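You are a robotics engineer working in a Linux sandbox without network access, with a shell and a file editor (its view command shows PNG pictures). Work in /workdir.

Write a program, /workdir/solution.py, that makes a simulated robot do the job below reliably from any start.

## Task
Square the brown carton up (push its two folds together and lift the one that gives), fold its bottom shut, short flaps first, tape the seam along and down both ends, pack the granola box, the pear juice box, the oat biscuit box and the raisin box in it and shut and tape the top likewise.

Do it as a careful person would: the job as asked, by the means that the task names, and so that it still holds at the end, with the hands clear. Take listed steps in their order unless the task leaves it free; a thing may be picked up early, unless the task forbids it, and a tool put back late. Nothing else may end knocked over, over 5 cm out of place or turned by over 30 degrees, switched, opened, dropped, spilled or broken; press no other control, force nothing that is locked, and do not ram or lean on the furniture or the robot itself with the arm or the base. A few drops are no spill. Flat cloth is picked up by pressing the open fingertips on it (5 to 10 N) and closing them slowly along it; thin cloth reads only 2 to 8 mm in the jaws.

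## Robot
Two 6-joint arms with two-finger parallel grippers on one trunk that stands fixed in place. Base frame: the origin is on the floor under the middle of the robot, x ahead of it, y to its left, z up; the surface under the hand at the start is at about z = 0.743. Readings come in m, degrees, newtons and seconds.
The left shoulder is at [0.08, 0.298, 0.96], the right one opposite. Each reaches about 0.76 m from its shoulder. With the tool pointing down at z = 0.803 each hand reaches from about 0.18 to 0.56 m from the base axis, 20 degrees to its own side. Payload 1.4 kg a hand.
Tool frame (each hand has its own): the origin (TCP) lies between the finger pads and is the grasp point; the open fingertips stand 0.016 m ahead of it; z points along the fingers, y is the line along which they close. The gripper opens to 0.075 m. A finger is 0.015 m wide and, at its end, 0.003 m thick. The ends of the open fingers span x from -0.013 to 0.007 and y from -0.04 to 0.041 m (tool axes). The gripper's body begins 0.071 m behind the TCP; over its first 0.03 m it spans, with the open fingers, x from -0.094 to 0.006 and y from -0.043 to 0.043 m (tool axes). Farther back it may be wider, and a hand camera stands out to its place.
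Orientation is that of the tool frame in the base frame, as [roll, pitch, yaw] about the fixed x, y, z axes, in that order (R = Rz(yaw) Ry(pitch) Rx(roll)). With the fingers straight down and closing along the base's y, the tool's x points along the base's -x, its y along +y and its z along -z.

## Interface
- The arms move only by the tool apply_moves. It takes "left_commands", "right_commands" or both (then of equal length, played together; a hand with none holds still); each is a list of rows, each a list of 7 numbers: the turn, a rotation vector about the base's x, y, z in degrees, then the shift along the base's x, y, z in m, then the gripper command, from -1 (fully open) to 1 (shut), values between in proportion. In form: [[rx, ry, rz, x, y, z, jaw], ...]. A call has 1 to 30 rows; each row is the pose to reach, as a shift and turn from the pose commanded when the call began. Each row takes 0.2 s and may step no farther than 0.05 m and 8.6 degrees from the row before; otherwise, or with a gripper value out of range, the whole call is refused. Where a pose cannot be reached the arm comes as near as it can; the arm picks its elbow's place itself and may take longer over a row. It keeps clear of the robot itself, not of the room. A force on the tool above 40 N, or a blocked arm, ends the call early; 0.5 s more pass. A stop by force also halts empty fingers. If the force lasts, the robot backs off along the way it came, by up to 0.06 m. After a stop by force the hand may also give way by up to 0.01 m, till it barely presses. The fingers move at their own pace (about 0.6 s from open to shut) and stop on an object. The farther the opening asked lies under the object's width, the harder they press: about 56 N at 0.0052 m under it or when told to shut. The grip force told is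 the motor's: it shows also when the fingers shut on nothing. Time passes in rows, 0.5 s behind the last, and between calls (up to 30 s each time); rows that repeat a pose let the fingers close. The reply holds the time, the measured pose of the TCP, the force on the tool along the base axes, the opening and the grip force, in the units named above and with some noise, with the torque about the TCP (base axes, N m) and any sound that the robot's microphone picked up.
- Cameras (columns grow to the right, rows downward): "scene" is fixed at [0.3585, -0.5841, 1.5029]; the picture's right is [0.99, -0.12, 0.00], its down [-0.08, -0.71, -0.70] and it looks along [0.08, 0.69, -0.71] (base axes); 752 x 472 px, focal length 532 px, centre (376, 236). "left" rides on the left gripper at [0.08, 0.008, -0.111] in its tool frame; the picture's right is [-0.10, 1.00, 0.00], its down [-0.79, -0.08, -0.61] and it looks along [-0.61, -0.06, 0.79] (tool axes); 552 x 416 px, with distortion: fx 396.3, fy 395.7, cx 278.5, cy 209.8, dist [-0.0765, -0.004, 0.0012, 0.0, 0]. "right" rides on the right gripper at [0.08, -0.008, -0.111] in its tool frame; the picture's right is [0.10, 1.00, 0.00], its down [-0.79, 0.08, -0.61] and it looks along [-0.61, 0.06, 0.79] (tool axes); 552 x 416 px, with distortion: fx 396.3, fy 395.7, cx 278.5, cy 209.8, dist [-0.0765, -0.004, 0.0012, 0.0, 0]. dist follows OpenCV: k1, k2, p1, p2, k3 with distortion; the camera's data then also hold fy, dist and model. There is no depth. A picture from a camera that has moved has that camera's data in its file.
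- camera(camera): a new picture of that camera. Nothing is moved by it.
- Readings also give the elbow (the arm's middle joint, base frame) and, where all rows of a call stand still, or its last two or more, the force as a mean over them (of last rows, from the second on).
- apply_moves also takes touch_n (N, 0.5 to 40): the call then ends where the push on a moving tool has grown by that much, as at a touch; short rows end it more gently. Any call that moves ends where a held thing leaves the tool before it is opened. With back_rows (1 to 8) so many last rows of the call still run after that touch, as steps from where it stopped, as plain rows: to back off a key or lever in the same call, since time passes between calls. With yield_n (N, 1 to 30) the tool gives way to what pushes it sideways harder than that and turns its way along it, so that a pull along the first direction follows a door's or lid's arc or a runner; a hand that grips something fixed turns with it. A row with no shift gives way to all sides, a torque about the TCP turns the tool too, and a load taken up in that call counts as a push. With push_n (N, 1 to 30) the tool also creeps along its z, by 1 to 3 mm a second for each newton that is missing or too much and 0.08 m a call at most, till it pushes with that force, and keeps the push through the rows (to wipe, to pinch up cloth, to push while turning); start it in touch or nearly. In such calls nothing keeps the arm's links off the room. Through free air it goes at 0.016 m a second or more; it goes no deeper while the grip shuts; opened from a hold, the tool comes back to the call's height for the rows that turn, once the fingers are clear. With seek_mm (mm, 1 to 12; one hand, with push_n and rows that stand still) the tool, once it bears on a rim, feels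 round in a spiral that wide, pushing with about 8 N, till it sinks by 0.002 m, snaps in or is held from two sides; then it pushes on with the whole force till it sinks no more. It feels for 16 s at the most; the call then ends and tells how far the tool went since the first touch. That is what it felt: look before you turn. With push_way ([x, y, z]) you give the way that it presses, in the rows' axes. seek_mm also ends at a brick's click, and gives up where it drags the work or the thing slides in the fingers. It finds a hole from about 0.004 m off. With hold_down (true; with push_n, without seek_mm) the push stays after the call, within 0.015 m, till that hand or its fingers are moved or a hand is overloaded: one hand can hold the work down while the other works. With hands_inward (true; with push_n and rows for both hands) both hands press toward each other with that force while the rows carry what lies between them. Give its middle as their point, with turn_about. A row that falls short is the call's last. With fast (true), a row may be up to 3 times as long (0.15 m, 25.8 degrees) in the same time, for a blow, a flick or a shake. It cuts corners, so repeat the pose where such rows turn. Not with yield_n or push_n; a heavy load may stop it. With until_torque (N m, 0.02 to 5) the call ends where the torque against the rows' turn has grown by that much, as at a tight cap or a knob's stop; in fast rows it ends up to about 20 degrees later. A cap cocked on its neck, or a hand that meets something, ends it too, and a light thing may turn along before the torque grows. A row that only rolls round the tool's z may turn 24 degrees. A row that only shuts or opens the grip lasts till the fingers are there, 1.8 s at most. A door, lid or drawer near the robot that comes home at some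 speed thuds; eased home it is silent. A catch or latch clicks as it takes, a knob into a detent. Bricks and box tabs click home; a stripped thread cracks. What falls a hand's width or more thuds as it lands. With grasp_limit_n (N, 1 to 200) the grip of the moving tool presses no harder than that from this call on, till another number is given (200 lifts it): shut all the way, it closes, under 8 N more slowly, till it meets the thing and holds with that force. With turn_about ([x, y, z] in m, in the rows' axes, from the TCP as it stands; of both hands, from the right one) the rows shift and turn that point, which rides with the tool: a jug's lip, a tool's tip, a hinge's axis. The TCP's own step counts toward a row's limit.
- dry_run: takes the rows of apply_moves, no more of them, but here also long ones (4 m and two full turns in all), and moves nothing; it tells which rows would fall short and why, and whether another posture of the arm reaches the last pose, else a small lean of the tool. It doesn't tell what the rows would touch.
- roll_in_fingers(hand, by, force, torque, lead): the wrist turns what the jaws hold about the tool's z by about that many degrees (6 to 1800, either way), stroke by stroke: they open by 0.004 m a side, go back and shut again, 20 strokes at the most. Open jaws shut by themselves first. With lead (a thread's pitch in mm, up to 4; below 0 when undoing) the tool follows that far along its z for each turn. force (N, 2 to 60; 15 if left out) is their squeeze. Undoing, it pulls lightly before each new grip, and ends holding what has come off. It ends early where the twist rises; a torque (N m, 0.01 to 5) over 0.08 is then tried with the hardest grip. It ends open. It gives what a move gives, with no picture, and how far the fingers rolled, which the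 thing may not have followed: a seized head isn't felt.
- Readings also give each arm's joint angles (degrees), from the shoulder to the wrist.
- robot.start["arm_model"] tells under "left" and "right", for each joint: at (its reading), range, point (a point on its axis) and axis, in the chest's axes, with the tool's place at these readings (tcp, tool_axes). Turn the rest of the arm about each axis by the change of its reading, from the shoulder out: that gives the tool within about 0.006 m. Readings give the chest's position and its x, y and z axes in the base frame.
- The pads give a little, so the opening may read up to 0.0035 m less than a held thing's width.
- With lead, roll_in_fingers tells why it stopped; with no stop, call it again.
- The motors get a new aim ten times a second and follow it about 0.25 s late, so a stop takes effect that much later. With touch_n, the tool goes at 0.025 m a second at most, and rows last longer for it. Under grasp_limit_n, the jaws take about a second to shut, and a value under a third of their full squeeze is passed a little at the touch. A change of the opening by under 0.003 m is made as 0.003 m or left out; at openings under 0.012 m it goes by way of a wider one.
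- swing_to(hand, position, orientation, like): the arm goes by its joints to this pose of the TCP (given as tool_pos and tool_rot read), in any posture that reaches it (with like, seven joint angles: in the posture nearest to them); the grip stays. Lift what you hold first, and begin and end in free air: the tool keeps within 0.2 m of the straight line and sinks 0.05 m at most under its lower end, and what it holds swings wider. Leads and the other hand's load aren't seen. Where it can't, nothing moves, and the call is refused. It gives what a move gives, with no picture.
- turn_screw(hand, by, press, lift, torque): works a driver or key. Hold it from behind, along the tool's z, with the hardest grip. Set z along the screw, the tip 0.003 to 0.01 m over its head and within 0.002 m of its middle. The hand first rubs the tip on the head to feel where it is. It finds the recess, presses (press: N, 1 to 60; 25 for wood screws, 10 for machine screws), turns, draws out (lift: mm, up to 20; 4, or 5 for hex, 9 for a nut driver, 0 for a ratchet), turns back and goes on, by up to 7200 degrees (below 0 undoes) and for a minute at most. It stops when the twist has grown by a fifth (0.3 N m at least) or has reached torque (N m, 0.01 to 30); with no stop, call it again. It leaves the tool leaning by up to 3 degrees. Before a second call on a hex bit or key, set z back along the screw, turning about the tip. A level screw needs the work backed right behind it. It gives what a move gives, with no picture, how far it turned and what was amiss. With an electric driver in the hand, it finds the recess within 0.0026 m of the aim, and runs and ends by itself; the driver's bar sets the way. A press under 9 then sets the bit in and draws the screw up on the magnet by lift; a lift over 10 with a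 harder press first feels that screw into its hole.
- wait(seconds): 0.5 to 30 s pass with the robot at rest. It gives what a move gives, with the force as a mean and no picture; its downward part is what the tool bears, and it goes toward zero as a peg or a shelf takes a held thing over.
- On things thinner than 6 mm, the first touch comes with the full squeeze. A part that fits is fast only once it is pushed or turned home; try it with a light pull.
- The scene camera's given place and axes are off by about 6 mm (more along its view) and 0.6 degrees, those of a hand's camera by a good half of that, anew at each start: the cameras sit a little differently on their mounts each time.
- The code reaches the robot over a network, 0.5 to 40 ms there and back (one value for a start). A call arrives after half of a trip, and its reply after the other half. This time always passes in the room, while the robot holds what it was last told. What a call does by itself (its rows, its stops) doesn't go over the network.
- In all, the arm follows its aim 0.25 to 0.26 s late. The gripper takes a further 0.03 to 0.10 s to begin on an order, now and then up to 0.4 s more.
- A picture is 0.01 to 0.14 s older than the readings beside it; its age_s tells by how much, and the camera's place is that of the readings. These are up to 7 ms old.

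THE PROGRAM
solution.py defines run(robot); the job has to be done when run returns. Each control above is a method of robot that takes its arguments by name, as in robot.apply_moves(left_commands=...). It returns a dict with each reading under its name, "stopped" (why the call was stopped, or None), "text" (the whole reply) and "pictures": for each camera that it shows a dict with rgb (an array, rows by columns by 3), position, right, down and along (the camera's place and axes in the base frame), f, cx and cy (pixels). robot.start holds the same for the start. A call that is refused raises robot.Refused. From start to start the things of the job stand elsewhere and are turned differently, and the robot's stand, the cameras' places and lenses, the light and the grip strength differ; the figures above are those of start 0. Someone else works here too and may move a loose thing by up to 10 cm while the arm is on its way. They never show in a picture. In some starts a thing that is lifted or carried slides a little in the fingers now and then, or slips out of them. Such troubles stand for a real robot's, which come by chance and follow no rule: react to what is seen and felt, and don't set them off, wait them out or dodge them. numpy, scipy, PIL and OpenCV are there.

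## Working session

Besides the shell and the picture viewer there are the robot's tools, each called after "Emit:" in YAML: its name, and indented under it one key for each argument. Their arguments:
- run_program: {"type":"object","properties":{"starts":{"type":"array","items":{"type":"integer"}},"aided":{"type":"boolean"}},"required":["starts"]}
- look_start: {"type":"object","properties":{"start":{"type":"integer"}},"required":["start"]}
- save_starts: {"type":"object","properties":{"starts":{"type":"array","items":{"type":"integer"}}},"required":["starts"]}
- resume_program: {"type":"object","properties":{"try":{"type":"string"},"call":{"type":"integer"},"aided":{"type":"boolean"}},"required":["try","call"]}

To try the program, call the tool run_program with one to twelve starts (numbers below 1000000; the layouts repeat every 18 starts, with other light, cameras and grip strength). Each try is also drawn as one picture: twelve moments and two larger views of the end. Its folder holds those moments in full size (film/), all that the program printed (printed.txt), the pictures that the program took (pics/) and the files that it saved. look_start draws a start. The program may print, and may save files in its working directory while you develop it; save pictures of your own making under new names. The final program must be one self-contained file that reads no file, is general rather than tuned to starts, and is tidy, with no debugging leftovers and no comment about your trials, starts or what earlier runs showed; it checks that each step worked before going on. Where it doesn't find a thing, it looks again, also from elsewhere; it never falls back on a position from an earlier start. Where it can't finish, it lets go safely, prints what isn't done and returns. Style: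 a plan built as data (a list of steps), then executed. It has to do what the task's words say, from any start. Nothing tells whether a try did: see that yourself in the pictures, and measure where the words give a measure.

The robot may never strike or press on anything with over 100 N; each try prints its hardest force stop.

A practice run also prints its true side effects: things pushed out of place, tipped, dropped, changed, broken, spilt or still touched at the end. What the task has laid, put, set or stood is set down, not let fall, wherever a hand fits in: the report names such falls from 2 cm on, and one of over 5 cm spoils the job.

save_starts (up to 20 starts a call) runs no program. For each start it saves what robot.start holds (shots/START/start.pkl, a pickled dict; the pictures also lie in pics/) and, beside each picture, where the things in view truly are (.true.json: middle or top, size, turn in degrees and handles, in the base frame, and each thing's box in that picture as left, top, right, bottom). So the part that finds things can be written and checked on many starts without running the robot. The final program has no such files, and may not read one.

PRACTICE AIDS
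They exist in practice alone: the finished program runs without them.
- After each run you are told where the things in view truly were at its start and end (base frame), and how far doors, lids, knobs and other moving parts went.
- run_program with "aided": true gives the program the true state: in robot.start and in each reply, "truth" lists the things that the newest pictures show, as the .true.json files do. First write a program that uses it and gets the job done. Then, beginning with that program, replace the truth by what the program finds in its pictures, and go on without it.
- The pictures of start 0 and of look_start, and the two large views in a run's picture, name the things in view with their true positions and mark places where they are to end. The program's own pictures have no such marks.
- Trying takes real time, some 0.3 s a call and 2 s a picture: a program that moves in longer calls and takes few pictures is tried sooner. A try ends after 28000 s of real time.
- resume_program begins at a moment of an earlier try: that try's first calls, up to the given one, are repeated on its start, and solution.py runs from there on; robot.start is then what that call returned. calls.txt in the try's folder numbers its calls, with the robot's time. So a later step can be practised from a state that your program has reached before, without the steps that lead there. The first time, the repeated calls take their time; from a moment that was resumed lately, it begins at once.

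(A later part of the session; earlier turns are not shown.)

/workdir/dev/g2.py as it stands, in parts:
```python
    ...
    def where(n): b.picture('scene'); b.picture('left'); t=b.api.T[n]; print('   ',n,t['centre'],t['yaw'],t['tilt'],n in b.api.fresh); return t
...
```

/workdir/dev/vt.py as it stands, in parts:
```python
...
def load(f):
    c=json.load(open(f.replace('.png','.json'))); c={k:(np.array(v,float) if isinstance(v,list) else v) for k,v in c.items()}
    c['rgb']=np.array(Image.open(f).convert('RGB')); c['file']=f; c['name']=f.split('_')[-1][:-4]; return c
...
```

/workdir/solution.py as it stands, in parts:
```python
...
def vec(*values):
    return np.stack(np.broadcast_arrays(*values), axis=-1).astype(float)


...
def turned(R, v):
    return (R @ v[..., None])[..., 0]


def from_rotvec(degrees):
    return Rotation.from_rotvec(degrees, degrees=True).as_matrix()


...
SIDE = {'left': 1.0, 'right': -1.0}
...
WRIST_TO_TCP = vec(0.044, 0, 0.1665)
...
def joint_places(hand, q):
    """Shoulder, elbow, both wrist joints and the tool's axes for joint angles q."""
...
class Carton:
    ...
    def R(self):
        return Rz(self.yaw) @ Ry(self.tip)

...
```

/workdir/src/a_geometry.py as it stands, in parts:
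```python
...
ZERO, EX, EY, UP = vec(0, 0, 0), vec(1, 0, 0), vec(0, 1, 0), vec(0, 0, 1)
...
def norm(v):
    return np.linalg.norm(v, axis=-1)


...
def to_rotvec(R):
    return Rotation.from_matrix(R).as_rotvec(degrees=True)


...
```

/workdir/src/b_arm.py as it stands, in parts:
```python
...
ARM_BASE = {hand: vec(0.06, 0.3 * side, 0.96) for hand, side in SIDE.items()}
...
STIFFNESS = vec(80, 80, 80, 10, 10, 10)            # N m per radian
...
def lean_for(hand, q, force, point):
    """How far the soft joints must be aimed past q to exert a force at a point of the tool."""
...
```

Emit:
run_program:
  starts: [3,14,0,16,17,12]
  aided: true

```text
start 3: the program ran to its end; ended at 212 s after 166 calls; force stops 0; side effects: none; picture: runs/091_start3/film.png
truly, at the start (base frame, m): brown carton middle [0.467, -0.284, 0.746], turned -100.0 degrees; granola box middle [0.412, -0.008, 0.762], turned 172.0 degrees; brown carton inside top [0.423, -0.276, 0.832], turned -100.0 degrees; pear juice box middle [0.474, 0.119, 0.762], turned -103.0 degrees; oat biscuit box middle [0.646, -0.093, 0.759], turned 170.0 degrees; raisin box middle [0.539, -0.097, 0.756], turned -91.0 degrees; brown carton left bottom flap middle [0.384, -0.234, 0.753], turned to 0.0 degrees (shut 90.0, open 0.0); brown carton front bottom flap middle [0.374, -0.268, 0.746], turned to 0.0 degrees (shut 90.0, open 0.0); brown carton left wall middle [0.473, -0.249, 0.753], turned to 2.0 degrees (shut 90.0, open 0.0); brown carton back bottom flap middle [0.345, -0.435, 0.755], turned to 0.0 degrees (shut 90.0, open 0.0); brown carton right bottom flap middle [0.343, -0.471, 0.749], turned to -0.0 degrees (shut 90.0, open 0.0); brown carton back wall middle [0.438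, -0.451, 0.755], turned to 178.0 degrees (shut 90.0, open 0.0); brown carton left top flap middle [0.561, -0.265, 0.753], turned to 0.0 degrees (shut 90.0, open 0.0); brown carton front top flap middle [0.559, -0.3, 0.746], turned to 0.0 degrees (shut 90.0, open 0.0); brown carton right wall middle [0.431, -0.486, 0.749], turned to 2.0 degrees (shut 90.0, open 0.0); brown carton back top flap middle [0.53, -0.468, 0.755], turned to 0.0 degrees (shut 90.0, open 0.0)
truly, at the end (base frame, m): brown carton middle [0.467, -0.284, 0.746], turned -100.0 degrees; granola box middle [0.412, -0.008, 0.762], turned 172.0 degrees; brown carton inside top [0.423, -0.276, 0.832], turned -100.0 degrees; pear juice box middle [0.474, 0.119, 0.762], turned -103.0 degrees; oat biscuit box middle [0.646, -0.093, 0.759], turned 170.0 degrees; raisin box middle [0.539, -0.097, 0.756], turned -91.0 degrees; brown carton left bottom flap middle [0.384, -0.234, 0.753], turned to 0.0 degrees (shut 90.0, open 0.0); brown carton left wall middle [0.473, -0.249, 0.753], turned to 2.0 degrees (shut 90.0, open 0.0); brown carton front bottom flap middle [0.374, -0.268, 0.746], turned to 0.0 degrees (shut 90.0, open 0.0); brown carton left top flap middle [0.561, -0.265, 0.753], turned to 0.0 degrees (shut 90.0, open 0.0); brown carton front top flap middle [0.559, -0.3, 0.746], turned to 0.0 degrees (shut 90.0, open 0.0); brown carton back bottom flap middle [0.345, -0.435, 0.755], turned to 0.0 degrees (shut 90.0, open 0.0); brown carton back wall middle [0.438, -0.451, 0.755], turned to 178.0 degrees (shut 90.0, open 0.0)
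truly, parts that move: brown carton left bottom flap turns from 90 (shut) to 0 (open) degrees: 0 at the start, 0 to 0 on the way, 0 at the end; brown carton front bottom flap turns from 90 (shut) to 0 (open) degrees: 0 at the start, 0 to 0 on the way, 0 at the end; brown carton left wall turns from 90 (shut) to 0 (open) degrees: 2 at the start, 2 to 2 on the way, 2 at the end; brown carton back bottom flap turns from 90 (shut) to 0 (open) degrees: 0 at the start, 0 to 0 on the way, 0 at the end; brown carton right bottom flap turns from 90 (shut) to 0 (open) degrees: -0 at the start, -0 to -0 on the way, -0 at the end; brown carton back wall turns from 90 (shut) to 0 (open) degrees: 178 at the start, 178 to 178 on the way, 178 at the end; brown carton left top flap turns from 90 (shut) to 0 (open) degrees: 0 at the start, 0 to 0 on the way, 0 at the end; brown carton front top flap turns from 90 (shut) to 0 (open) degrees: 0 at the start, 0 to 0 on the way, 0 at the end

start 14: the program ran to its end; ended at 205 s after 166 calls; force stops 0; side effects: none; picture: runs/091_start14/film.png
truly, at the start (base frame, m): brown carton middle [0.406, -0.132, 0.732], turned -104.0 degrees; granola box middle [0.365, 0.134, 0.749], turned 25.0 degrees; brown carton inside top [0.362, -0.121, 0.819], turned -104.0 degrees; pear juice box middle [0.308, 0.313, 0.749], turned 147.0 degrees; oat biscuit box middle [0.606, 0.206, 0.746], turned 83.0 degrees; raisin box middle [0.521, 0.278, 0.743], turned 93.0 degrees; brown carton left bottom flap middle [0.327, -0.076, 0.739], turned to 0.0 degrees (shut 90.0, open 0.0); brown carton front bottom flap middle [0.315, -0.109, 0.732], turned to 0.0 degrees (shut 90.0, open 0.0); brown carton left wall middle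 [0.414, -0.098, 0.739], turned to 2.0 degrees (shut 90.0, open 0.0); brown carton back bottom flap middle [0.272, -0.274, 0.742], turned to 0.0 degrees (shut 90.0, open 0.0); brown carton right bottom flap middle [0.267, -0.309, 0.735], turned to -0.0 degrees (shut 90.0, open 0.0); brown carton back wall middle [0.363, -0.297, 0.742], turned to 178.0 degrees (shut 90.0, open 0.0); brown carton left top flap middle [0.502, -0.121, 0.739], turned to 0.0 degrees (shut 90.0, open 0.0); brown carton front top flap middle [0.497, -0.156, 0.732], turned to 0.0 degrees (shut 90.0, open 0.0); brown carton right wall middle [0.355, -0.331, 0.735], turned to 2.0 degrees (shut 90.0, open 0.0); brown carton back top flap middle [0.454, -0.32, 0.742], turned to 0.0 degrees (shut 90.0, open 0.0)
truly, at the end (base frame, m): brown carton middle [0.406, -0.132, 0.732], turned -104.0 degrees; granola box middle [0.365, 0.134, 0.749], turned 25.0 degrees; brown carton inside top [0.362, -0.121, 0.819], turned -104.0 degrees; pear juice box middle [0.308, 0.313, 0.749], turned 147.0 degrees; oat biscuit box middle [0.606, 0.206, 0.746], turned 83.0 degrees; raisin box middle [0.521, 0.278, 0.743], turned 93.0 degrees; brown carton left top flap middle [0.502, -0.121, 0.739], turned to 0.0 degrees (shut 90.0, open 0.0); brown carton left wall middle [0.414, -0.098, 0.739], turned to 2.0 degrees (shut 90.0, open 0.0); brown carton front top flap middle [0.497, -0.156, 0.732], turned to 0.0 degrees (shut 90.0, open 0.0); brown carton left bottom flap middle [0.327, -0.076, 0.739], turned to 0.0 degrees (shut 90.0, open 0.0); brown carton front bottom flap middle [0.315, -0.109, 0.732], turned to 0.0 degrees (shut 90.0, open 0.0); leaflet middle [0.734, -0.142, 0.863], turned -84.0 degrees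; brown carton back wall middle [0.363, -0.297, 0.742], turned to 178.0 degrees (shut 90.0, open 0.0); brown carton back top flap middle [0.454, -0.32, 0.742], turned to 0.0 degrees (shut 90.0, open 0.0); brown carton back bottom flap middle [0.272, -0.274, 0.742], turned to 0.0 degrees (shut 90.0, open 0.0); brown carton right top flap middle [0.442, -0.353, 0.735], turned to -0.0 degrees (shut 90.0, open 0.0)
truly, parts that move: brown carton left bottom flap turns from 90 (shut) to 0 (open) degrees: 0 at the start, 0 to 0 on the way, 0 at the end; brown carton front bottom flap turns from 90 (shut) to 0 (open) degrees: 0 at the start, 0 to 0 on the way, 0 at the end; brown carton left wall turns from 90 (shut) to 0 (open) degrees: 2 at the start, 2 to 2 on the way, 2 at the end; brown carton back bottom flap turns from 90 (shut) to 0 (open) degrees: 0 at the start, 0 to 0 on the way, 0 at the end; brown carton right bottom flap turns from 90 (shut) to 0 (open) degrees: -0 at the start, -0 to -0 on the way, -0 at the end; brown carton back wall turns from 90 (shut) to 0 (open) degrees: 178 at the start, 178 to 178 on the way, 178 at the end; brown carton left top flap turns from 90 (shut) to 0 (open) degrees: 0 at the start, 0 to 0 on the way, 0 at the end; brown carton front top flap turns from 90 (shut) to 0 (open) degrees: 0 at the start, 0 to 0 on the way, 0 at the end

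start 0: the program ran to its end; ended at 198 s after 164 calls; force stops 0; side effects: none; picture: runs/091_start0/film.png
truly, at the start (base frame, m): brown carton middle [0.381, 0.049, 0.745], turned -70.0 degrees; granola box middle [0.296, 0.315, 0.761], turned -62.0 degrees; brown carton inside top [0.339, 0.034, 0.831], turned -70.0 degrees; pear juice box middle [0.433, 0.293, 0.761], turned -133.0 degrees; oat biscuit box middle [0.577, 0.228, 0.758], turned -107.0 degrees; raisin box middle [0.52, 0.382, 0.755], turned -83.0 degrees; brown carton front bottom flap middle [0.293, 0.017, 0.745], turned to 0.0 degrees (shut 90.0, open 0.0); brown carton left bottom flap middle [0.284, 0.051, 0.752], turned to 0.0 degrees (shut 90.0, open 0.0); brown carton left wall middle [0.369, 0.082, 0.752], turned to 2.0 degrees (shut 90.0, open 0.0); brown carton back bottom flap middle [0.351, -0.143, 0.754], turned to 0.0 degrees (shut 90.0, open 0.0); brown carton right bottom flap middle [0.367, -0.174, 0.748], turned to -0.0 degrees (shut 90.0, open 0.0); brown carton back wall middle [0.439, -0.11, 0.754], turned to 178.0 degrees (shut 90.0, open 0.0); brown carton right wall middle [0.451, -0.144, 0.748], turned to 2.0 degrees (shut 90.0, open 0.0); brown carton left top flap middle [0.453, 0.113, 0.752], turned to 0.0 degrees (shut 90.0, open 0.0); brown carton front top flap middle [0.469, 0.081, 0.745], turned to 0.0 degrees (shut 90.0, open 0.0); brown carton back top flap middle [0.527, -0.078, 0.754], turned to 0.0 degrees (shut 90.0, open 0.0)
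truly, at the end (base frame, m): brown carton middle [0.381, 0.049, 0.745], turned -70.0 degrees; granola box middle [0.296, 0.315, 0.761], turned -62.0 degrees; brown carton inside top [0.339, 0.034, 0.831], turned -70.0 degrees; pear juice box middle [0.433, 0.293, 0.761], turned -133.0 degrees; oat biscuit box middle [0.577, 0.228, 0.758], turned -107.0 degrees; raisin box middle [0.52, 0.382, 0.755], turned -83.0 degrees; brown carton left top flap middle [0.453, 0.113, 0.752], turned to 0.0 degrees (shut 90.0, open 0.0); brown carton left wall middle [0.369, 0.082, 0.752], turned to 2.0 degrees (shut 90.0, open 0.0); brown carton front top flap middle [0.469, 0.081, 0.745], turned to 0.0 degrees (shut 90.0, open 0.0); brown carton left bottom flap middle [0.284, 0.051, 0.752], turned to 0.0 degrees (shut 90.0, open 0.0); brown carton front bottom flap middle [0.293, 0.017, 0.745], turned to 0.0 degrees (shut 90.0, open 0.0); brown carton back top flap middle [0.527, -0.078, 0.754], turned to 0.0 degrees (shut 90.0, open 0.0); brown carton back wall middle [0.439, -0.11, 0.754], turned to 178.0 degrees (shut 90.0, open 0.0); brown carton back bottom flap middle [0.351, -0.143, 0.754], turned to 0.0 degrees (shut 90.0, open 0.0); brown carton right top flap middle [0.536, -0.112, 0.748], turned to -0.0 degrees (shut 90.0, open 0.0); brown carton right wall middle [0.451, -0.144, 0.748], turned to 2.0 degrees (shut 90.0, open 0.0)
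truly, parts that move: brown carton front bottom flap turns from 90 (shut) to 0 (open) degrees: 0 at the start, 0 to 0 on the way, 0 at the end; brown carton left bottom flap turns from 90 (shut) to 0 (open) degrees: 0 at the start, 0 to 0 on the way, 0 at the end; brown carton left wall turns from 90 (shut) to 0 (open) degrees: 2 at the start, 2 to 2 on the way, 2 at the end; brown carton back bottom flap turns from 90 (shut) to 0 (open) degrees: 0 at the start, 0 to 0 on the way, 0 at the end; brown carton right bottom flap turns from 90 (shut) to 0 (open) degrees: -0 at the start, -0 to -0 on the way, -0 at the end; brown carton back wall turns from 90 (shut) to 0 (open) degrees: 178 at the start, 178 to 178 on the way, 178 at the end; brown carton right wall turns from 90 (shut) to 0 (open) degrees: 2 at the start, 2 to 2 on the way, 2 at the end; brown carton left top flap turns from 90 (shut) to 0 (open) degrees: 0 at the start, 0 to 0 on the way, 0 at the end

start 16: the program ran to its end; ended at 209 s after 164 calls; force stops 0; side effects: none; picture: runs/091_start16/film.png
truly, at the start (base frame, m): brown carton middle [0.392, -0.254, 0.737], turned -106.0 degrees; granola box middle [0.434, -0.025, 0.753], turned -29.0 degrees; brown carton inside top [0.349, -0.242, 0.824], turned -106.0 degrees; pear juice box middle [0.485, 0.136, 0.753], turned 18.0 degrees; oat biscuit box middle [0.655, 0.053, 0.75], turned -11.0 degrees; raisin box middle [0.586, -0.114, 0.747], turned 112.0 degrees; brown carton left bottom flap middle [0.314, -0.196, 0.744], turned to 0.0 degrees (shut 90.0, open 0.0); brown carton front bottom flap middle [0.301, -0.228, 0.737], turned to 0.0 degrees (shut 90.0, open 0.0); brown carton left wall middle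 [0.401, -0.22, 0.744], turned to 2.0 degrees (shut 90.0, open 0.0); brown carton back bottom flap middle [0.255, -0.392, 0.747], turned to 0.0 degrees (shut 90.0, open 0.0); brown carton back wall middle [0.346, -0.417, 0.747], turned to 178.0 degrees (shut 90.0, open 0.0); brown carton left top flap middle [0.488, -0.244, 0.744], turned to 0.0 degrees (shut 90.0, open 0.0); brown carton front top flap middle [0.482, -0.279, 0.737], turned to 0.0 degrees (shut 90.0, open 0.0); brown carton back top flap middle [0.436, -0.443, 0.747], turned to 0.0 degrees (shut 90.0, open 0.0)
truly, at the end (base frame, m): brown carton middle [0.392, -0.254, 0.737], turned -106.0 degrees; granola box middle [0.434, -0.025, 0.753], turned -29.0 degrees; brown carton inside top [0.349, -0.242, 0.824], turned -106.0 degrees; pear juice box middle [0.485, 0.136, 0.753], turned 18.0 degrees; oat biscuit box middle [0.655, 0.053, 0.75], turned -11.0 degrees; raisin box middle [0.586, -0.114, 0.747], turned 112.0 degrees; brown carton left bottom flap middle [0.314, -0.196, 0.744], turned to 0.0 degrees (shut 90.0, open 0.0); brown carton left wall middle [0.401, -0.22, 0.744], turned to 2.0 degrees (shut 90.0, open 0.0); brown carton front bottom flap middle [0.301, -0.228, 0.737], turned to 0.0 degrees (shut 90.0, open 0.0); brown carton left top flap middle [0.488, -0.244, 0.744], turned to 0.0 degrees (shut 90.0, open 0.0); brown carton front top flap middle [0.482, -0.279, 0.737], turned to 0.0 degrees (shut 90.0, open 0.0)
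truly, parts that move: brown carton left bottom flap turns from 90 (shut) to 0 (open) degrees: 0 at the start, 0 to 0 on the way, 0 at the end; brown carton front bottom flap turns from 90 (shut) to 0 (open) degrees: 0 at the start, 0 to 0 on the way, 0 at the end; brown carton left wall turns from 90 (shut) to 0 (open) degrees: 2 at the start, 2 to 2 on the way, 2 at the end; brown carton back bottom flap turns from 90 (shut) to 0 (open) degrees: 0 at the start, 0 to 0 on the way, 0 at the end; brown carton back wall turns from 90 (shut) to 0 (open) degrees: 178 at the start, 178 to 178 on the way, 178 at the end; brown carton left top flap turns from 90 (shut) to 0 (open) degrees: 0 at the start, 0 to 0 on the way, 0 at the end; brown carton front top flap turns from 90 (shut) to 0 (open) degrees: 0 at the start, 0 to 0 on the way, 0 at the end; brown carton back top flap turns from 90 (shut) to 0 (open) degrees: 0 at the start, 0 to 0 on the way, 0 at the end

start 17: the program ran to its end; ended at 198 s after 164 calls; force stops 0; side effects: none; picture: runs/091_start17/film.png
truly, at the start (base frame, m): brown carton middle [0.449, -0.088, 0.733], turned -69.0 degrees; granola box middle [0.242, 0.072, 0.75], turned -106.0 degrees; brown carton inside top [0.408, -0.104, 0.82], turned -69.0 degrees; pear juice box middle [0.348, 0.309, 0.75], turned -173.0 degrees; oat biscuit box middle [0.485, 0.124, 0.747], turned 19.0 degrees; raisin box middle [0.484, 0.244, 0.744], turned -112.0 degrees; brown carton left bottom flap middle [0.353, -0.087, 0.74], turned to 0.0 degrees (shut 90.0, open 0.0); brown carton front bottom flap middle [0.362, -0.122, 0.733], turned to 0.0 degrees (shut 90.0, open 0.0); brown carton left wall middle [0.437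, -0.055, 0.74], turned to 2.0 degrees (shut 90.0, open 0.0); brown carton back bottom flap middle [0.423, -0.28, 0.743], turned to 0.0 degrees (shut 90.0, open 0.0); brown carton left top flap middle [0.521, -0.023, 0.74], turned to 0.0 degrees (shut 90.0, open 0.0); brown carton front top flap middle [0.537, -0.054, 0.733], turned to 0.0 degrees (shut 90.0, open 0.0); brown carton back wall middle [0.511, -0.246, 0.743], turned to 178.0 degrees (shut 90.0, open 0.0); brown carton right bottom flap middle [0.439, -0.311, 0.736], turned to -0.0 degrees (shut 90.0, open 0.0); brown carton right wall middle [0.523, -0.279, 0.736], turned to 2.0 degrees (shut 90.0, open 0.0); brown carton back top flap middle [0.598, -0.212, 0.743], turned to 0.0 degrees (shut 90.0, open 0.0)
truly, at the end (base frame, m): brown carton middle [0.449, -0.088, 0.733], turned -69.0 degrees; granola box middle [0.242, 0.072, 0.75], turned -106.0 degrees; brown carton inside top [0.408, -0.104, 0.82], turned -69.0 degrees; pear juice box middle [0.348, 0.309, 0.75], turned -173.0 degrees; oat biscuit box middle [0.485, 0.124, 0.747], turned 19.0 degrees; raisin box middle [0.484, 0.244, 0.744], turned -112.0 degrees; brown carton left top flap middle [0.521, -0.023, 0.74], turned to 0.0 degrees (shut 90.0, open 0.0); brown carton left wall middle [0.437, -0.055, 0.74], turned to 2.0 degrees (shut 90.0, open 0.0); brown carton front top flap middle [0.537, -0.054, 0.733], turned to 0.0 degrees (shut 90.0, open 0.0); brown carton left bottom flap middle [0.353, -0.087, 0.74], turned to 0.0 degrees (shut 90.0, open 0.0); brown carton front bottom flap middle [0.362, -0.122, 0.733], turned to 0.0 degrees (shut 90.0, open 0.0); leaflet middle [0.764, -0.084, 0.864], turned -83.0 degrees; brown carton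 back top flap middle [0.598, -0.212, 0.743], turned to 0.0 degrees (shut 90.0, open 0.0)
truly, parts that move: brown carton left bottom flap turns from 90 (shut) to 0 (open) degrees: 0 at the start, 0 to 0 on the way, 0 at the end; brown carton front bottom flap turns from 90 (shut) to 0 (open) degrees: 0 at the start, 0 to 0 on the way, 0 at the end; brown carton left wall turns from 90 (shut) to 0 (open) degrees: 2 at the start, 2 to 2 on the way, 2 at the end; brown carton back bottom flap turns from 90 (shut) to 0 (open) degrees: 0 at the start, 0 to 0 on the way, 0 at the end; brown carton left top flap turns from 90 (shut) to 0 (open) degrees: 0 at the start, 0 to 0 on the way, 0 at the end; brown carton front top flap turns from 90 (shut) to 0 (open) degrees: 0 at the start, 0 to 0 on the way, 0 at the end; brown carton back wall turns from 90 (shut) to 0 (open) degrees: 178 at the start, 178 to 178 on the way, 178 at the end; brown carton right bottom flap turns from 90 (shut) to 0 (open) degrees: -0 at the start, -0 to -0 on the way, -0 at the end

start 12: the program ran to its end; ended at 213 s after 165 calls; force stops 0; side effects: none; picture: runs/091_start12/film.png
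truly, at the start (base frame, m): brown carton middle [0.495, -0.036, 0.748], turned -62.0 degrees; granola box middle [0.345, 0.218, 0.764], turned -9.0 degrees; brown carton inside top [0.456, -0.058, 0.835], turned -62.0 degrees; pear juice box middle [0.446, 0.39, 0.764], turned 91.0 degrees; oat biscuit box middle [0.566, 0.263, 0.761], turned -65.0 degrees; raisin box middle [0.481, 0.158, 0.758], turned 22.0 degrees; brown carton left bottom flap middle [0.4, -0.048, 0.755], turned to 0.0 degrees (shut 90.0, open 0.0); brown carton front bottom flap middle [0.413, -0.081, 0.748], turned to 0.0 degrees (shut 90.0, open 0.0); brown carton left wall middle [0.479, -0.006, 0.755], turned to 2.0 degrees (shut 90.0, open 0.0); brown carton back bottom flap middle [0.494, -0.231, 0.758], turned to 0.0 degrees (shut 90.0, open 0.0); brown carton left top flap middle [0.558, 0.037, 0.755], turned to 0.0 degrees (shut 90.0, open 0.0); brown carton front top flap middle [0.578, 0.008, 0.748], turned to 0.0 degrees (shut 90.0, open 0.0); brown carton right bottom flap middle [0.514, -0.26, 0.751], turned to -0.0 degrees (shut 90.0, open 0.0); brown carton back wall middle [0.576, -0.186, 0.758], turned to 178.0 degrees (shut 90.0, open 0.0); brown carton right wall middle [0.593, -0.217, 0.751], turned to 2.0 degrees (shut 90.0, open 0.0)
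truly, at the end (base frame, m): brown carton middle [0.495, -0.036, 0.748], turned -62.0 degrees; granola box middle [0.345, 0.218, 0.764], turned -9.0 degrees; brown carton inside top [0.456, -0.058, 0.835], turned -62.0 degrees; pear juice box middle [0.518, 0.405, 0.764], turned 94.0 degrees; oat biscuit box middle [0.566, 0.263, 0.761], turned -65.0 degrees; raisin box middle [0.481, 0.158, 0.758], turned 22.0 degrees; brown carton left bottom flap middle [0.4, -0.048, 0.755], turned to 0.0 degrees (shut 90.0, open 0.0); brown carton left wall middle [0.479, -0.006, 0.755], turned to 2.0 degrees (shut 90.0, open 0.0); brown carton front bottom flap middle [0.413, -0.081, 0.748], turned to 0.0 degrees (shut 90.0, open 0.0); brown carton left top flap middle [0.558, 0.037, 0.755], turned to 0.0 degrees (shut 90.0, open 0.0); brown carton front top flap middle [0.578, 0.008, 0.748], turned to 0.0 degrees (shut 90.0, open 0.0); brown carton back bottom flap middle [0.494, -0.231, 0.758], turned to 0.0 degrees (shut 90.0, open 0.0); brown carton back wall middle [0.576, -0.186, 0.758], turned to 178.0 degrees (shut 90.0, open 0.0); brown carton right bottom flap middle [0.514, -0.26, 0.751], turned to -0.0 degrees (shut 90.0, open 0.0); brown carton right wall middle [0.593, -0.217, 0.751], turned to 2.0 degrees (shut 90.0, open 0.0); brown carton back top flap middle [0.659, -0.141, 0.758], turned to 0.0 degrees (shut 90.0, open 0.0)
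truly, parts that move: brown carton left bottom flap turns from 90 (shut) to 0 (open) degrees: 0 at the start, 0 to 0 on the way, 0 at the end; brown carton front bottom flap turns from 90 (shut) to 0 (open) degrees: 0 at the start, 0 to 0 on the way, 0 at the end; brown carton left wall turns from 90 (shut) to 0 (open) degrees: 2 at the start, 2 to 2 on the way, 2 at the end; brown carton back bottom flap turns from 90 (shut) to 0 (open) degrees: 0 at the start, 0 to 0 on the way, 0 at the end; brown carton left top flap turns from 90 (shut) to 0 (open) degrees: 0 at the start, 0 to 0 on the way, 0 at the end; brown carton front top flap turns from 90 (shut) to 0 (open) degrees: 0 at the start, 0 to 0 on the way, 0 at the end; brown carton right bottom flap turns from 90 (shut) to 0 (open) degrees: -0 at the start, -0 to -0 on the way, -0 at the end; brown carton back wall turns from 90 (shut) to 0 (open) degrees: 178 at the start, 178 to 178 on the way, 178 at the end
```

```bash
cd /workdir && sed -i "s/for n in (\*BOXES,GUN)\]+\[flat\]/for n in (*BOXES,GUN) if n in T0 or 'red '+n in T0]+[flat]/" dev/cal1.py && time python3 dev/cal1.py; python3 - <<'EOF'
import pickle,numpy as np
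for d,o in pickle.load(open('/workdir/dev/cal.pkl','rb')).items(): print(d,len(o),np.percentile([x['support'] for x in o],(5,25,50,75)).round(2),np.percentile([len(x['pts']) for x in o],(5,25,50,75)))
EOF
```

```text
runs/091_start0 81 [0.72 0.77 0.8  0.83] [25. 43. 55. 72.]
runs/091_start12 83 [0.66 0.73 0.78 0.82] [21.1 41.5 56.  63. ]
runs/091_start14 83 [0.65 0.72 0.77 0.82] [24.1 35.5 48.  61. ]
runs/091_start16 83 [0.64 0.74 0.76 0.8 ] [23.2 38.5 53.  67. ]
runs/091_start17 84 [0.64 0.72 0.76 0.8 ] [22.15 33.   48.5  60.25]
runs/091_start3 83 [0.66 0.73 0.78 0.83] [16.1 43.  57.  72.5]
real	3m58.332s
user	6m37.293s
sys	0m23.860s
```

```bash
cd /workdir && cat > dev/cal2.py <<'EOF'
import pickle
from solution import *
np.set_printoptions(precision=1,suppress=True,linewidth=200)
DATA=pickle.load(open('dev/cal.pkl','rb'))
def fk(h,q):
    *_,k,R=joint_places(h,q); return k+R@WRIST_TO_TCP,R
class Set:
    def __init__(s,V,h):
        s.h=h; s.V=V=[v for v in V if v['hand']==h and v['support']>.62 and len(v['pts'])>15]
        s.q=np.array([v['q'] for v in V]); s.idx=np.concatenate([[i]*len(v['pts']) for i,v in enumerate(V)])
        s.pts,s.normal,s.found=[np.concatenate([v[k] for v in V]) for k in ('pts','normal','found')]
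        s.p,s.R=fk(h,s.q); s.cp=np.array([(v['place']-p)@R for v,p,R in zip(V,s.p,s.R)]); s.cA=np.array([R.T@v['axes'] for v,R in zip(V,s.R)])
    def res(s,p,R,mount):
        A=(R@s.cA@from_rotvec(mount[:3]))[s.idx]; c=(p+turned(R,s.cp+mount[3:]/1000))[s.idx]; l=np.einsum('ni,nij->nj',s.pts-c,A); xy=l[:,:2]/l[:,2:]; r=np.sum(xy**2,1,keepdims=True); v=s.V[0]
        return np.sum((v['middle']+v['focal']*xy*(1+v['k'][0]*r+v['k'][1]*r*r))*s.normal,1)-s.found
    def fit(s,model,sd):
        sd=np.r_[.35,.35,.35,3,3,3,sd]; f=lambda x:np.r_[s.res(*model(s,(x*sd)[6:]),(x*sd)[:6])/2,x*.5]
        x=optimize.least_squares(f,np.zeros(len(sd)),loss='soft_l1').x*sd; r=s.res(*model(s,x[6:]),x[:6]); return x,np.percentile(np.abs(r),(50,90))
SETS=[(d[14:]+h[0],Set(V,h)) for d,V in DATA.items() for h in SIDE]
def tool(s,x): return s.p+s.R@x[3:]/1000,s.R@from_rotvec(x[:3])
def base(s,x): return s.p+x[3:]/1000,from_rotvec(x[:3])@s.R
def joints(s,x): return fk(s.h,s.q+x[:6])
def joints_t(s,x): p,R=fk(s.h,s.q+x[:6]); return p+R@x[6:9]/1000+x[9:12]/1000,R
def joints_rot(s,x): p,R=fk(s.h,s.q+x[:6]); return s.p+x[6:9]/1000,R
def jscale(s,x): return fk(s.h,s.q+x[:6]+x[6:12]*(s.q-vec(0,30,80,40,0,0))/100)
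EOF
python3 - <<'EOF'
exec(open('dev/cal2.py').read())
for n,s in SETS:
    print(n,len(s.V),*['%s %s'%(m.__name__,s.fit(m,sd)[1]) for m,sd in ((tool,[4]*3+[5]*3),(base,[4]*3+[5]*3),(joints,[4]*6),(joints_t,[4]*6+[15]*6),(joints_rot,[4]*6+[5]*3),(jscale,[4]*12))])
EOF
```

```text
0l 42 tool [2. 5.] base [1.4 3.7] joints [1.4 3.8] joints_t [1.1 2.8] joints_rot [1.4 3.3] jscale [1.1 2.6]
0r 38 tool [ 4.3 10.7] base [2.7 6.6] joints [1.9 4.5] joints_t [1.7 4.2] joints_rot [2.  5.4] jscale [1.8 4.2]
12l 40 tool [ 4.4 11.3] base [3.4 7.7] joints [2.4 5.4] joints_t [1.3 3.4] joints_rot [2.2 5.5] jscale [1.4 3.5]
12r 39 tool [ 5.8 14.2] base [ 3.3 10.6] joints [2.1 6.5] joints_t [1.3 3.5] joints_rot [2.4 6.4] jscale [1.3 3.5]
14l 41 tool [2.8 7.1] base [2.2 5.3] joints [1.7 4.5] joints_t [1.3 3.4] joints_rot [1.7 4.3] jscale [1.2 3.3]
14r 39 tool [ 9.6 24.6] base [ 4.2 12. ] joints [2.8 8.6] joints_t [1.9 4.4] joints_rot [3.1 7.4] jscale [2.4 6.1]
16l 39 tool [3. 8.] base [2.1 5.4] joints [1.9 5.1] joints_t [1.8 4.6] joints_rot [2.  5.3] jscale [1.7 4.5]
16r 39 tool [14.9 39.2] base [ 7.9 21. ] joints [ 4.1 11.1] joints_t [2.1 5.4] joints_rot [ 4.3 14.3] jscale [3.  9.1]
17l 40 tool [3.7 9.6] base [2.5 6.8] joints [2.  4.7] joints_t [1.2 3.1] joints_rot [1.8 4.3] jscale [1.2 3.2]
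17r 41 tool [ 9.5 24.2] base [ 4.1 10.3] joints [2.7 7.5] joints_t [1.6 4. ] joints_rot [2.9 6.9] jscale [1.8 5.2]
3l 36 tool [16.2 45.4] base [ 8.8 25.5] joints [ 5.7 19.6] joints_t [ 4.5 16.2] joints_rot [ 6.3 20.9] jscale [ 4.2 18.6]
3r 42 tool [3.4 8.8] base [2.9 7.3] joints [1.9 5.2] joints_t [1.3 3.2] joints_rot [2.  5.1] jscale [1.2 3.3]
```

```bash
cd /workdir && python3 - <<'EOF'
exec(open('dev/cal2.py').read())
def jt(s,x): p,R=fk(s.h,s.q+x[:6]); return p+R@x[6:9]/1000,R
def jb(s,x): p,R=fk(s.h,s.q+x[:6]); return p+x[6:9]/1000,R
for n,s in SETS:
    x,r=s.fit(joints_t,[4]*6+[15]*6); print(n,r,'mount',x[:6],'dq',x[6:12],'tool',x[12:15],'base',x[15:], s.fit(jt,[4]*6+[15]*3)[1], s.fit(jb,[4]*6+[15]*3)[1])
n,s=SETS[-2]; x,r=s.fit(joints_t,[4]*6+[15]*6); r=np.abs(s.res(*joints_t(s,x[6:]),x[:6]))
for i,v in enumerate(s.V): print(v['i'],v['q'].round(),np.median(r[s.idx==i]).round(1),len(v['pts']),round(v['support'],2))
EOF
```

```text
0l [1.1 2.8] mount [-0.1  0.3  0.2 -0.1 -0.  -0.1] dq [-0.2  0.4  0.2  0.2 -0.3 -2.8] tool [-1.4 -0.2 -2.8] base [4.8 2.6 2.4] [1.4 3.8] [1.1 2.8]
0r [1.7 4.2] mount [-0.3 -0.1 -0.1 -0.1 -0.2  0.1] dq [-0.4  1.3  0.  -1.2 -2.2 -1.2] tool [-1.5 -3.8  2.9] base [ 1.3 -3.9  4.7] [1.9 4.5] [1.7 4.2]
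12l [1.3 3.4] mount [ 0.4  0.   0.1  0.   0.1 -0.1] dq [0.4 0.6 0.3 1.  1.3 3.9] tool [ 0.3  1.6 -3.5] base [ 8.4 -1.6  2.8] [2.4 5.4] [1.3 3.4]
12r [1.3 3.5] mount [ 0.2 -0.1 -0.1 -0.1 -0.1 -0.1] dq [-0.2  1.3  0.4 -3.5 -0.8  0.6] tool [-2.1 -1.4 -2.2] base [-8.8 -2.7  8.6] [2.1 6.5] [1.3 3.5]
14l [1.3 3.4] mount [ 0.   0.3  0.2 -0.  -0.1 -0. ] dq [-0.2  0.2  0.1  0.8 -0.4 -1.8] tool [-0.9 -1.8 -0.2] base [ 6.   2.1 -0.4] [1.7 4.5] [1.3 3.4]
14r [1.9 4.4] mount [-0.3 -0.1 -0.   0.1 -0.1  0. ] dq [0.2 0.7 0.8 1.2 0.1 2.5] tool [ 3.2 -1.7  0.8] base [13.1 -4.1  4.7] [2.8 8.6] [1.9 4.4]
16l [1.8 4.6] mount [-0.  -0.3 -0.2  0.1 -0.  -0.2] dq [-0.2  1.2 -0.1 -0.9 -1.1  2.6] tool [ 2.9 -0.3 -5.7] base [-0.7 -2.9  6.4] [1.9 5.1] [1.8 4.6]
16r [2.1 5.4] mount [-0.5  0.   0.  -0.1  0.   0.1] dq [0.6 1.4 0.1 4.7 0.3 5.4] tool [-1.5  0.4  2.7] base [23.8 -7.8  4.9] [ 4.1 11.1] [2.1 5.4]
17l [1.2 3.1] mount [-0.1 -0.4 -0.3  0.1 -0.  -0.2] dq [-0.5 -0.   0.7  0.4 -1.8 -0.6] tool [ 3.6 -0.4 -4.3] base [ 6.7 -2.7 -0.3] [2.  4.7] [1.2 3.1]
17r [1.6 4. ] mount [-0.   0.   0.1  0.2 -0.1 -0.2] dq [0.1 0.6 0.5 1.9 0.8 1.8] tool [ 4.9 -1.8 -5.3] base [13.1 -0.5  2.9] [2.7 7.5] [1.6 4. ]
3l [ 4.5 16.2] mount [-0.8  0.4  0.3  0.1 -0.2  0.2] dq [-1.   2.3 -4.1  9.2  0.8 -2.1] tool [ 3.5 -3.7  5.2] base [22.4 10.9 -2.6] [ 5.7 19.6] [ 4.5 16.2]
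3r [1.3 3.2] mount [-0.2 -0.4 -0.2  0.1  0.1 -0.3] dq [ 0.1  0.6 -0.  -2.1  0.5  2.9] tool [ 2.2  3.3 -7.4] base [-7.  -2.5  4.2] [1.9 5.2] [1.3 3.2]
5 [ -8. -10. 105.  85.   1.  -1.] 4.2 32 0.67
7 [-33.  -9. 105.  85.   1.  -1.] 5.6 16 0.86
9 [-59.  -8. 104.  85.   1.  -2.] 3.8 29 0.81
14 [-18.  -9. 105.  62.   0.  -1.] 1.1 75 0.72
18 [-14.  11.  97.  48.  20.  21.] 2.8 108 0.77
19 [-25.  18.  97.  40.   8.  17.] 3.9 102 0.75
20 [-30.  11. 102.  52.   2.  52.] 2.0 71 0.78
21 [-38.  33. 104.   9.  12.  51.] 6.6 93 0.79
22 [ 14.  23. 114.  36.  55.  25.] 1.2 77 0.77
23 [-16.  45.  70.  57.   8. -19.] 4.6 75 0.8
24 [-25.  54.  43.  80.  -9. -16.] 14.6 75 0.8
25 [-51.  59.  39.  73. -15. -21.] 15.2 51 0.75
26 [-27.  68.  38.  58.  11. -47.] 21.4 86 0.72
27 [-23.  63.  47.  63.  26. -58.] 14.4 111 0.72
28 [ -5.  57.  50.  80.  26. -48.] 8.9 24 0.93
29 [-33.  51.  52.  45. -10. -71.] 5.6 17 0.93
30 [-45.  31.  95.  31. -16. -73.] 3.4 100 0.79
31 [-39.  19. 106.  50. -22. -59.] 1.0 46 0.8
32 [-58.  19. 101.  40. -32. -27.] 4.7 92 0.8
33 [-35.  41.  85.  15.  10. -28.] 9.6 62 0.77
34 [-38.  26. 102.  32.  16. -60.] 6.6 58 0.83
35 [-27.  18. 113.  30.  15. -79.] 4.2 67 0.83
36 [-11.  10. 105.  54.  12. -95.] 2.5 22 0.94
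37 [ 13.  33. 117.  27.  60. -84.] 1.3 38 0.84
38 [ -20.   44.   91.    8.   44. -102.] 8.8 72 0.71
39 [ -8.  57.  72.  67.  62. -94.] 2.3 60 0.75
41 [-60.  53.  71.  75. -55.  17.] 4.9 38 0.78
42 [-71.  70.  41.  54. -70.  38.] 4.0 53 0.73
44 [-56.  33. 105.  48. -56.  97.] 4.2 44 0.79
45 [-60.  39.  80.  62. -26.  95.] 7.4 36 0.85
46 [-40.  41.  59.  73.  -3.  60.] 3.8 71 0.79
47 [-16.  61.  39.  78.   8.  76.] 9.9 55 0.83
48 [-21.  56.  44.  81.  -1. 103.] 5.0 48 0.73
49 [-31.  62.  39.  55.  26.  85.] 13.9 101 0.64
50 [-22.  54.  55.  60.  47. 102.] 3.6 95 0.69
51 [-11.  36.  78.  65.  17.  97.] 2.1 57 0.81
```

```bash
cd /workdir && cat >> dev/cal2.py <<'EOF'
def jb(s,x): p,R=fk(s.h,s.q+x[:6]); return p+x[6:9]/1000,R
def grav(s):
    if not hasattr(s,'g'): s.g=np.array([lean_for(s.h,q,-10*UP,vec(-.03,0,-.11))*STIFFNESS/57.3 for q in s.q])
    return s.g
def jbg(s,x): p,R=fk(s.h,s.q+x[:6]+grav(s)*x[9:15]); return p+x[6:9]/1000,R
def jbs(s,x): p,R=fk(s.h,s.q+x[:6]+np.tanh(grav(s)/.1)*x[9:15]); return p+x[6:9]/1000,R
def jbl(s,x): p,R=fk(s.h,s.q+x[:6]+x[9:15]*(s.q-vec(0,30,80,40,0,0))/100); return p+x[6:9]/1000,R
def jbr(s,x): p,R=fk(s.h,s.q+x[:6]); M=from_rotvec(vec(*x[9:11],0)); return (p-ARM_BASE[s.h])@M.T+ARM_BASE[s.h]+x[6:9]/1000,M@R
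EOF
python3 - <<'EOF'
exec(open('dev/cal2.py').read())
np.set_printoptions(precision=2)
for n,s in SETS:
    o=[]
    for m,sd in ((jbg,[1]*6),(jbs,[1]*6),(jbl,[3]*6),(jbr,[2]*2)):
        x,r=s.fit(m,[4]*6+[20]*3+sd); o+=[m.__name__,r.round(1),x[15:]]
    print(n,*o)
EOF
```

```text
0l jbg [1.  2.5] [0.   0.08 0.05 0.45 0.41 1.19] jbs [1.  2.5] [-0.    0.03  0.    0.18  0.07  0.32] jbl [1.  2.5] [-0.27 -0.65 -0.7  -0.89 -0.01  0.02] jbr [1.1 2.6] [ 0.24 -0.73]
0r jbg [1.7 4.3] [-0.   -0.1   0.3  -0.07  0.22  1.13] jbs [1.7 4.2] [0.   0.05 0.01 0.26 0.02 0.13] jbl [1.7 4.2] [-0.55 -1.04 -0.55 -0.32 -0.06 -0.25] jbr [1.3 3.5] [-0.09 -1.24]
12l jbg [1.2 3.1] [ 0.    0.19 -0.03  0.41  0.03  0.86] jbs [1.2 3.2] [-0.    0.04  0.01  0.14  0.03  0.21] jbl [1.2 3.1] [-0.5  -0.53 -0.78 -0.75  0.44  0.17] jbr [1.2 3.1] [ 0.22 -0.88]
12r jbg [1.2 3.3] [ 0.    0.16 -0.09  0.09  0.79  0.51] jbs [1.2 3.4] [-0.    0.07  0.03  0.09  0.16  0.04] jbl [1.2 3.2] [ 0.32  0.48 -0.37 -0.38 -0.87  0.09] jbr [1.2 3.1] [-0.05 -0.85]
14l jbg [1.2 2.8] [ 0.    0.13 -0.23  1.06  0.31 -0.68] jbs [1.2 3. ] [ 0.    0.01  0.01  0.26  0.13 -0.07] jbl [1.2 3. ] [-0.53 -0.36 -0.42 -1.21 -0.08  0.01] jbr [1.3 3.3] [ 0.2 -0.3]
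14r jbg [1.7 4.4] [-0.    0.02  0.3   0.31  0.8   3.79] jbs [1.6 4.3] [0.   0.03 0.04 0.34 0.21 0.28] jbl [1.6 4.2] [ 0.65 -0.47 -1.53 -1.6  -1.03 -0.27] jbr [1.6 3.9] [ 0.4  -1.56]
16l jbg [1.8 4.4] [ 0.    0.18  0.13  0.    0.52 -2.25] jbs [1.7 4.4] [-0.    0.06 -0.01  0.25  0.24 -0.28] jbl [1.6 4.2] [-0.35 -0.63 -1.41 -0.94 -0.48 -0.11] jbr [1.6 4.5] [ 0.24 -0.96]
16r jbg [1.9 5.2] [ 0.   -0.   -0.29  0.64  0.71  1.46] jbs [2.  5.4] [ 0.    0.08 -0.01  0.18  0.19  0.16] jbl [1.9 5.3] [ 0.01  0.92 -0.19 -0.89 -0.72 -0.31] jbr [2.  5.2] [ 0.22 -0.94]
17l jbg [1.1 2.8] [ 0.    0.24 -0.11  0.65  0.36  0.91] jbs [1.1 3. ] [-0.    0.    0.03  0.13 -0.01  0.26] jbl [1.1 2.8] [-0.62 -0.32 -0.59 -1.16  0.01  0.16] jbr [1.2 3. ] [ 0.11 -0.42]
17r jbg [1.3 3.6] [-0.    0.01  0.24  0.5   0.46 -0.5 ] jbs [1.4 3.6] [-0.    0.03  0.01  0.32  0.08 -0.05] jbl [1.3 3.5] [ 0.44 -0.73 -1.36 -1.19 -0.26  0.13] jbr [1.6 3.4] [ 0.23 -1.08]
3l jbg [ 4.2 16.1] [ 0.   -0.15 -0.3   0.69  2.42  5.41] jbs [ 4.1 16.6] [ 0.    0.11 -0.22 -0.24  0.54  0.96] jbl [ 3.7 16.3] [-2.11 -4.65 -2.89 -2.57 -3.18 -0.39] jbr [ 4.3 16.1] [ 1.11 -0.4 ]
3r jbg [1.2 3.2] [ 0.    0.07  0.    0.23  0.54 -0.73] jbs [1.2 3.1] [ 0.    0.04 -0.    0.12  0.14 -0.11] jbl [1.2 3.1] [ 0.48  0.01 -0.77 -0.66 -0.54  0.05] jbr [1.3 3.1] [ 0.27 -0.36]
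```

```bash
cd /workdir && python3 - <<'EOF'
exec(open('dev/cal2.py').read())
for name in ('3l','16r'):
    s=dict(SETS)[name]
    Rt=np.array([v['pose'][1]@A.T for v,A in zip(s.V,s.cA)]); pt=np.array([v['pose'][0] for v in s.V])-turned(Rt,s.cp)
    good=np.array([len(v['pts'])>60 for v in s.V])
    f=lambda x:np.r_[to_rotvec(Rt@np.swapaxes(fk(s.h,s.q+x)[1],1,2))[good].ravel(),x/vec(1,1,1,8,4,4)*.3]
    x=optimize.least_squares(f,np.zeros(6),loss='soft_l1').x; p,R=fk(s.h,s.q+x); print(name,x)
    for i in np.where(good)[0]: print(s.q[i].round(),'rotres',to_rotvec(Rt[i]@R[i].T),'true shift',((pt-s.p)[i]*1000).round(),'%.0f'%(1000*norm((pt-s.p)[i])),'model',((p-s.p)[i]*1000).round(),'diff',((pt-p)[i]*1000).round())
EOF
```

```text
3l [ 0.1  0.1  0.1  6.6  0.8 -0.9]
[-18.  -9. 105.  62.   0.  -1.] rotres [ 0.2 -0.   1. ] true shift [-3.  3.  0.] 4 model [-27.   7.  -5.] diff [24. -3.  6.]
[-14.  11.  97.  48.  20.  21.] rotres [-0.  -0.3  0.4] true shift [-1.  3. -6.] 7 model [-27.   5.  -5.] diff [26. -2. -1.]
[-25.  18.  97.  40.   8.  17.] rotres [-0.3 -0.3  0.4] true shift [ 1.  9. -9.] 13 model [-26.  10.  -6.] diff [27. -1. -3.]
[-30.  11. 102.  52.   2.  52.] rotres [ 0.5 -0.8  0.8] true shift [-4. 10. -7.] 12 model [-26.  13.  -4.] diff [22. -3. -3.]
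[-38.  33. 104.   9.  12.  51.] rotres [ 0.3  0.1 -0. ] true shift [  6.  18. -17.] 25 model [-22.  15. -13.] diff [28.  3. -4.]
[ 14.  23. 114.  36.  55.  25.] rotres [ 0.2 -0.6  0.5] true shift [ 5. -3.  6.] 8 model [-21.  -6.   5.] diff [26.  4.  1.]
[-16.  45.  70.  57.   8. -19.] rotres [ 0.3 -1.2  0. ] true shift [-4.  2. -1.] 4 model [-27.   6.   2.] diff [24. -4. -3.]
[-25.  54.  43.  80.  -9. -16.] rotres [ 0.2 -0.1 -0.7] true shift [-12.  -2.  -1.] 13 model [-26.  10.   4.] diff [ 13. -12.  -5.]
[-27.  68.  38.  58.  11. -47.] rotres [-1.1  0.5 -1.9] true shift [-19.   1. -11.] 22 model [-25.  11.  -3.] diff [  6. -10.  -8.]
[-23.  63.  47.  63.  26. -58.] rotres [-0.6  0.7 -1.3] true shift [-12.  -0.  -6.] 13 model [-22.   8.   1.] diff [11. -8. -8.]
[-45.  31.  95.  31. -16. -73.] rotres [-0.6  0.6  0.2] true shift [ 10.  21. -15.] 28 model [-20.  18.  -9.] diff [31.  3. -6.]
[-58.  19. 101.  40. -32. -27.] rotres [-0.3  0.6  0.4] true shift [ 11.  18. -11.] 24 model [-16.  21.  -5.] diff [27. -3. -6.]
[-35.  41.  85.  15.  10. -28.] rotres [0.4 0.3 0.3] true shift [  6.  14. -15.] 21 model [-22.  13. -13.] diff [28.  1. -2.]
[-27.  18. 113.  30.  15. -79.] rotres [ 0.6 -0.4  0.1] true shift [ 6. 10. -9.] 15 model [-23.  10.  -6.] diff [29. -0. -3.]
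[ -20.   44.   91.    8.   44. -102.] rotres [-0.3  0.3  0.1] true shift [ 17.   7. -16.] 24 model [-15.   5. -11.] diff [32.  2. -5.]
[-40.  41.  59.  73.  -3.  60.] rotres [0.2 0.6 0.2] true shift [ 4. 16. -5.] 17 model [-23.  17.  -1.] diff [27. -1. -4.]
[-31.  62.  39.  55.  26.  85.] rotres [ 0.2  0.1 -1.3] true shift [-23.   1. -18.] 29 model [-24.  13. -10.] diff [  1. -12.  -8.]
[-22.  54.  55.  60.  47. 102.] rotres [ 0.3 -0.  -1. ] true shift [-14.   2. -11.] 17 model [-24.   9.  -5.] diff [11. -7. -5.]
16r [0.1 0.1 0.1 5.7 0.8 5. ]
[ 16.  -9. 105.  85.   0.  -1.] rotres [0.5 0.5 0.1] true shift [11. -4.  3.] 12 model [-23.  -5.   5.] diff [34.  1. -3.]
[-19.  -9. 105.  85.   1.  -1.] rotres [-0.  -0.9 -0.6] true shift [9. 8. 1.] 12 model [-22.   9.   5.] diff [30. -2. -4.]
[ 30.  22. 105.  29.  -8.   0.] rotres [-0.2  0.1  0. ] true shift [  0. -12.  -7.] 14 model [-22. -10.  -5.] diff [22. -2. -2.]
[32. 33. 95. 26. -1. -0.] rotres [ 0.   0.4 -0. ] true shift [  2. -12.  -9.] 15 model [-22. -11.  -6.] diff [24. -1. -3.]
[ -5.  37. 101.   8. -45. -47.] rotres [-0.  -0.1 -0.1] true shift [-1.  0. -9.] 9 model [-23.   3. -10.] diff [22. -3.  2.]
[  9.  41.  83.  35. -24. -72.] rotres [ 0.3 -0.4 -0.4] true shift [-6. -6. -8.] 12 model [-27.  -4.  -8.] diff [21. -2. -0.]
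[ 62.  17. 123.  26.  42. -53.] rotres [ 0.2 -0.2 -0. ] true shift [ 12. -20.  -9.] 25 model [-11. -18.  -2.] diff [22. -3. -8.]
[ 42.  32.  78.  64.   6. -25.] rotres [ 0.2 -0.2  0.2] true shift [  2. -16.  -3.] 17 model [-20. -16.   2.] diff [22. -1. -5.]
[ 11.  56.  66.  76. -51. -67.] rotres [-0.3 -0.4  0.4] true shift [-5. -5.  5.] 9 model [-22.  -4.   9.] diff [18. -1. -4.]
[57. 57. 60. 56. 35. 40.] rotres [ 0.3 -0.2 -0.2] true shift [ 12. -18.  -9.] 23 model [-12. -17.   0.] diff [24. -1. -9.]
[ 58.  27. 102.  46.  38.  29.] rotres [-0.2  0.4 -0.7] true shift [  9. -16.  -4.] 19 model [-12. -16.   2.] diff [21. -0. -6.]
[ 61.  43.  80.  23.  34. 108.] rotres [-0.2 -0.1  0.5] true shift [ 15. -22. -18.] 33 model [ -6. -16. -11.] diff [22. -6. -7.]
[ 15.  59.  59.  45. -46.  98.] rotres [-2.2  0.1  0.2] true shift [  3.  -2. -14.] 15 model [-11.  -4.  -7.] diff [14.  2. -7.]
[ 22.  24. 119.  -4. -37.  11.] rotres [-0.   0.3  0.2] true shift [  5.  -7. -10.] 13 model [-18.  -5.  -9.] diff [23. -2. -1.]
[ 45.  33. 126. -38.  -1.  40.] rotres [-0.7  0.1  0.3] true shift [ 10. -12. -21.] 26 model [-12.  -9. -17.] diff [21. -2. -4.]
```

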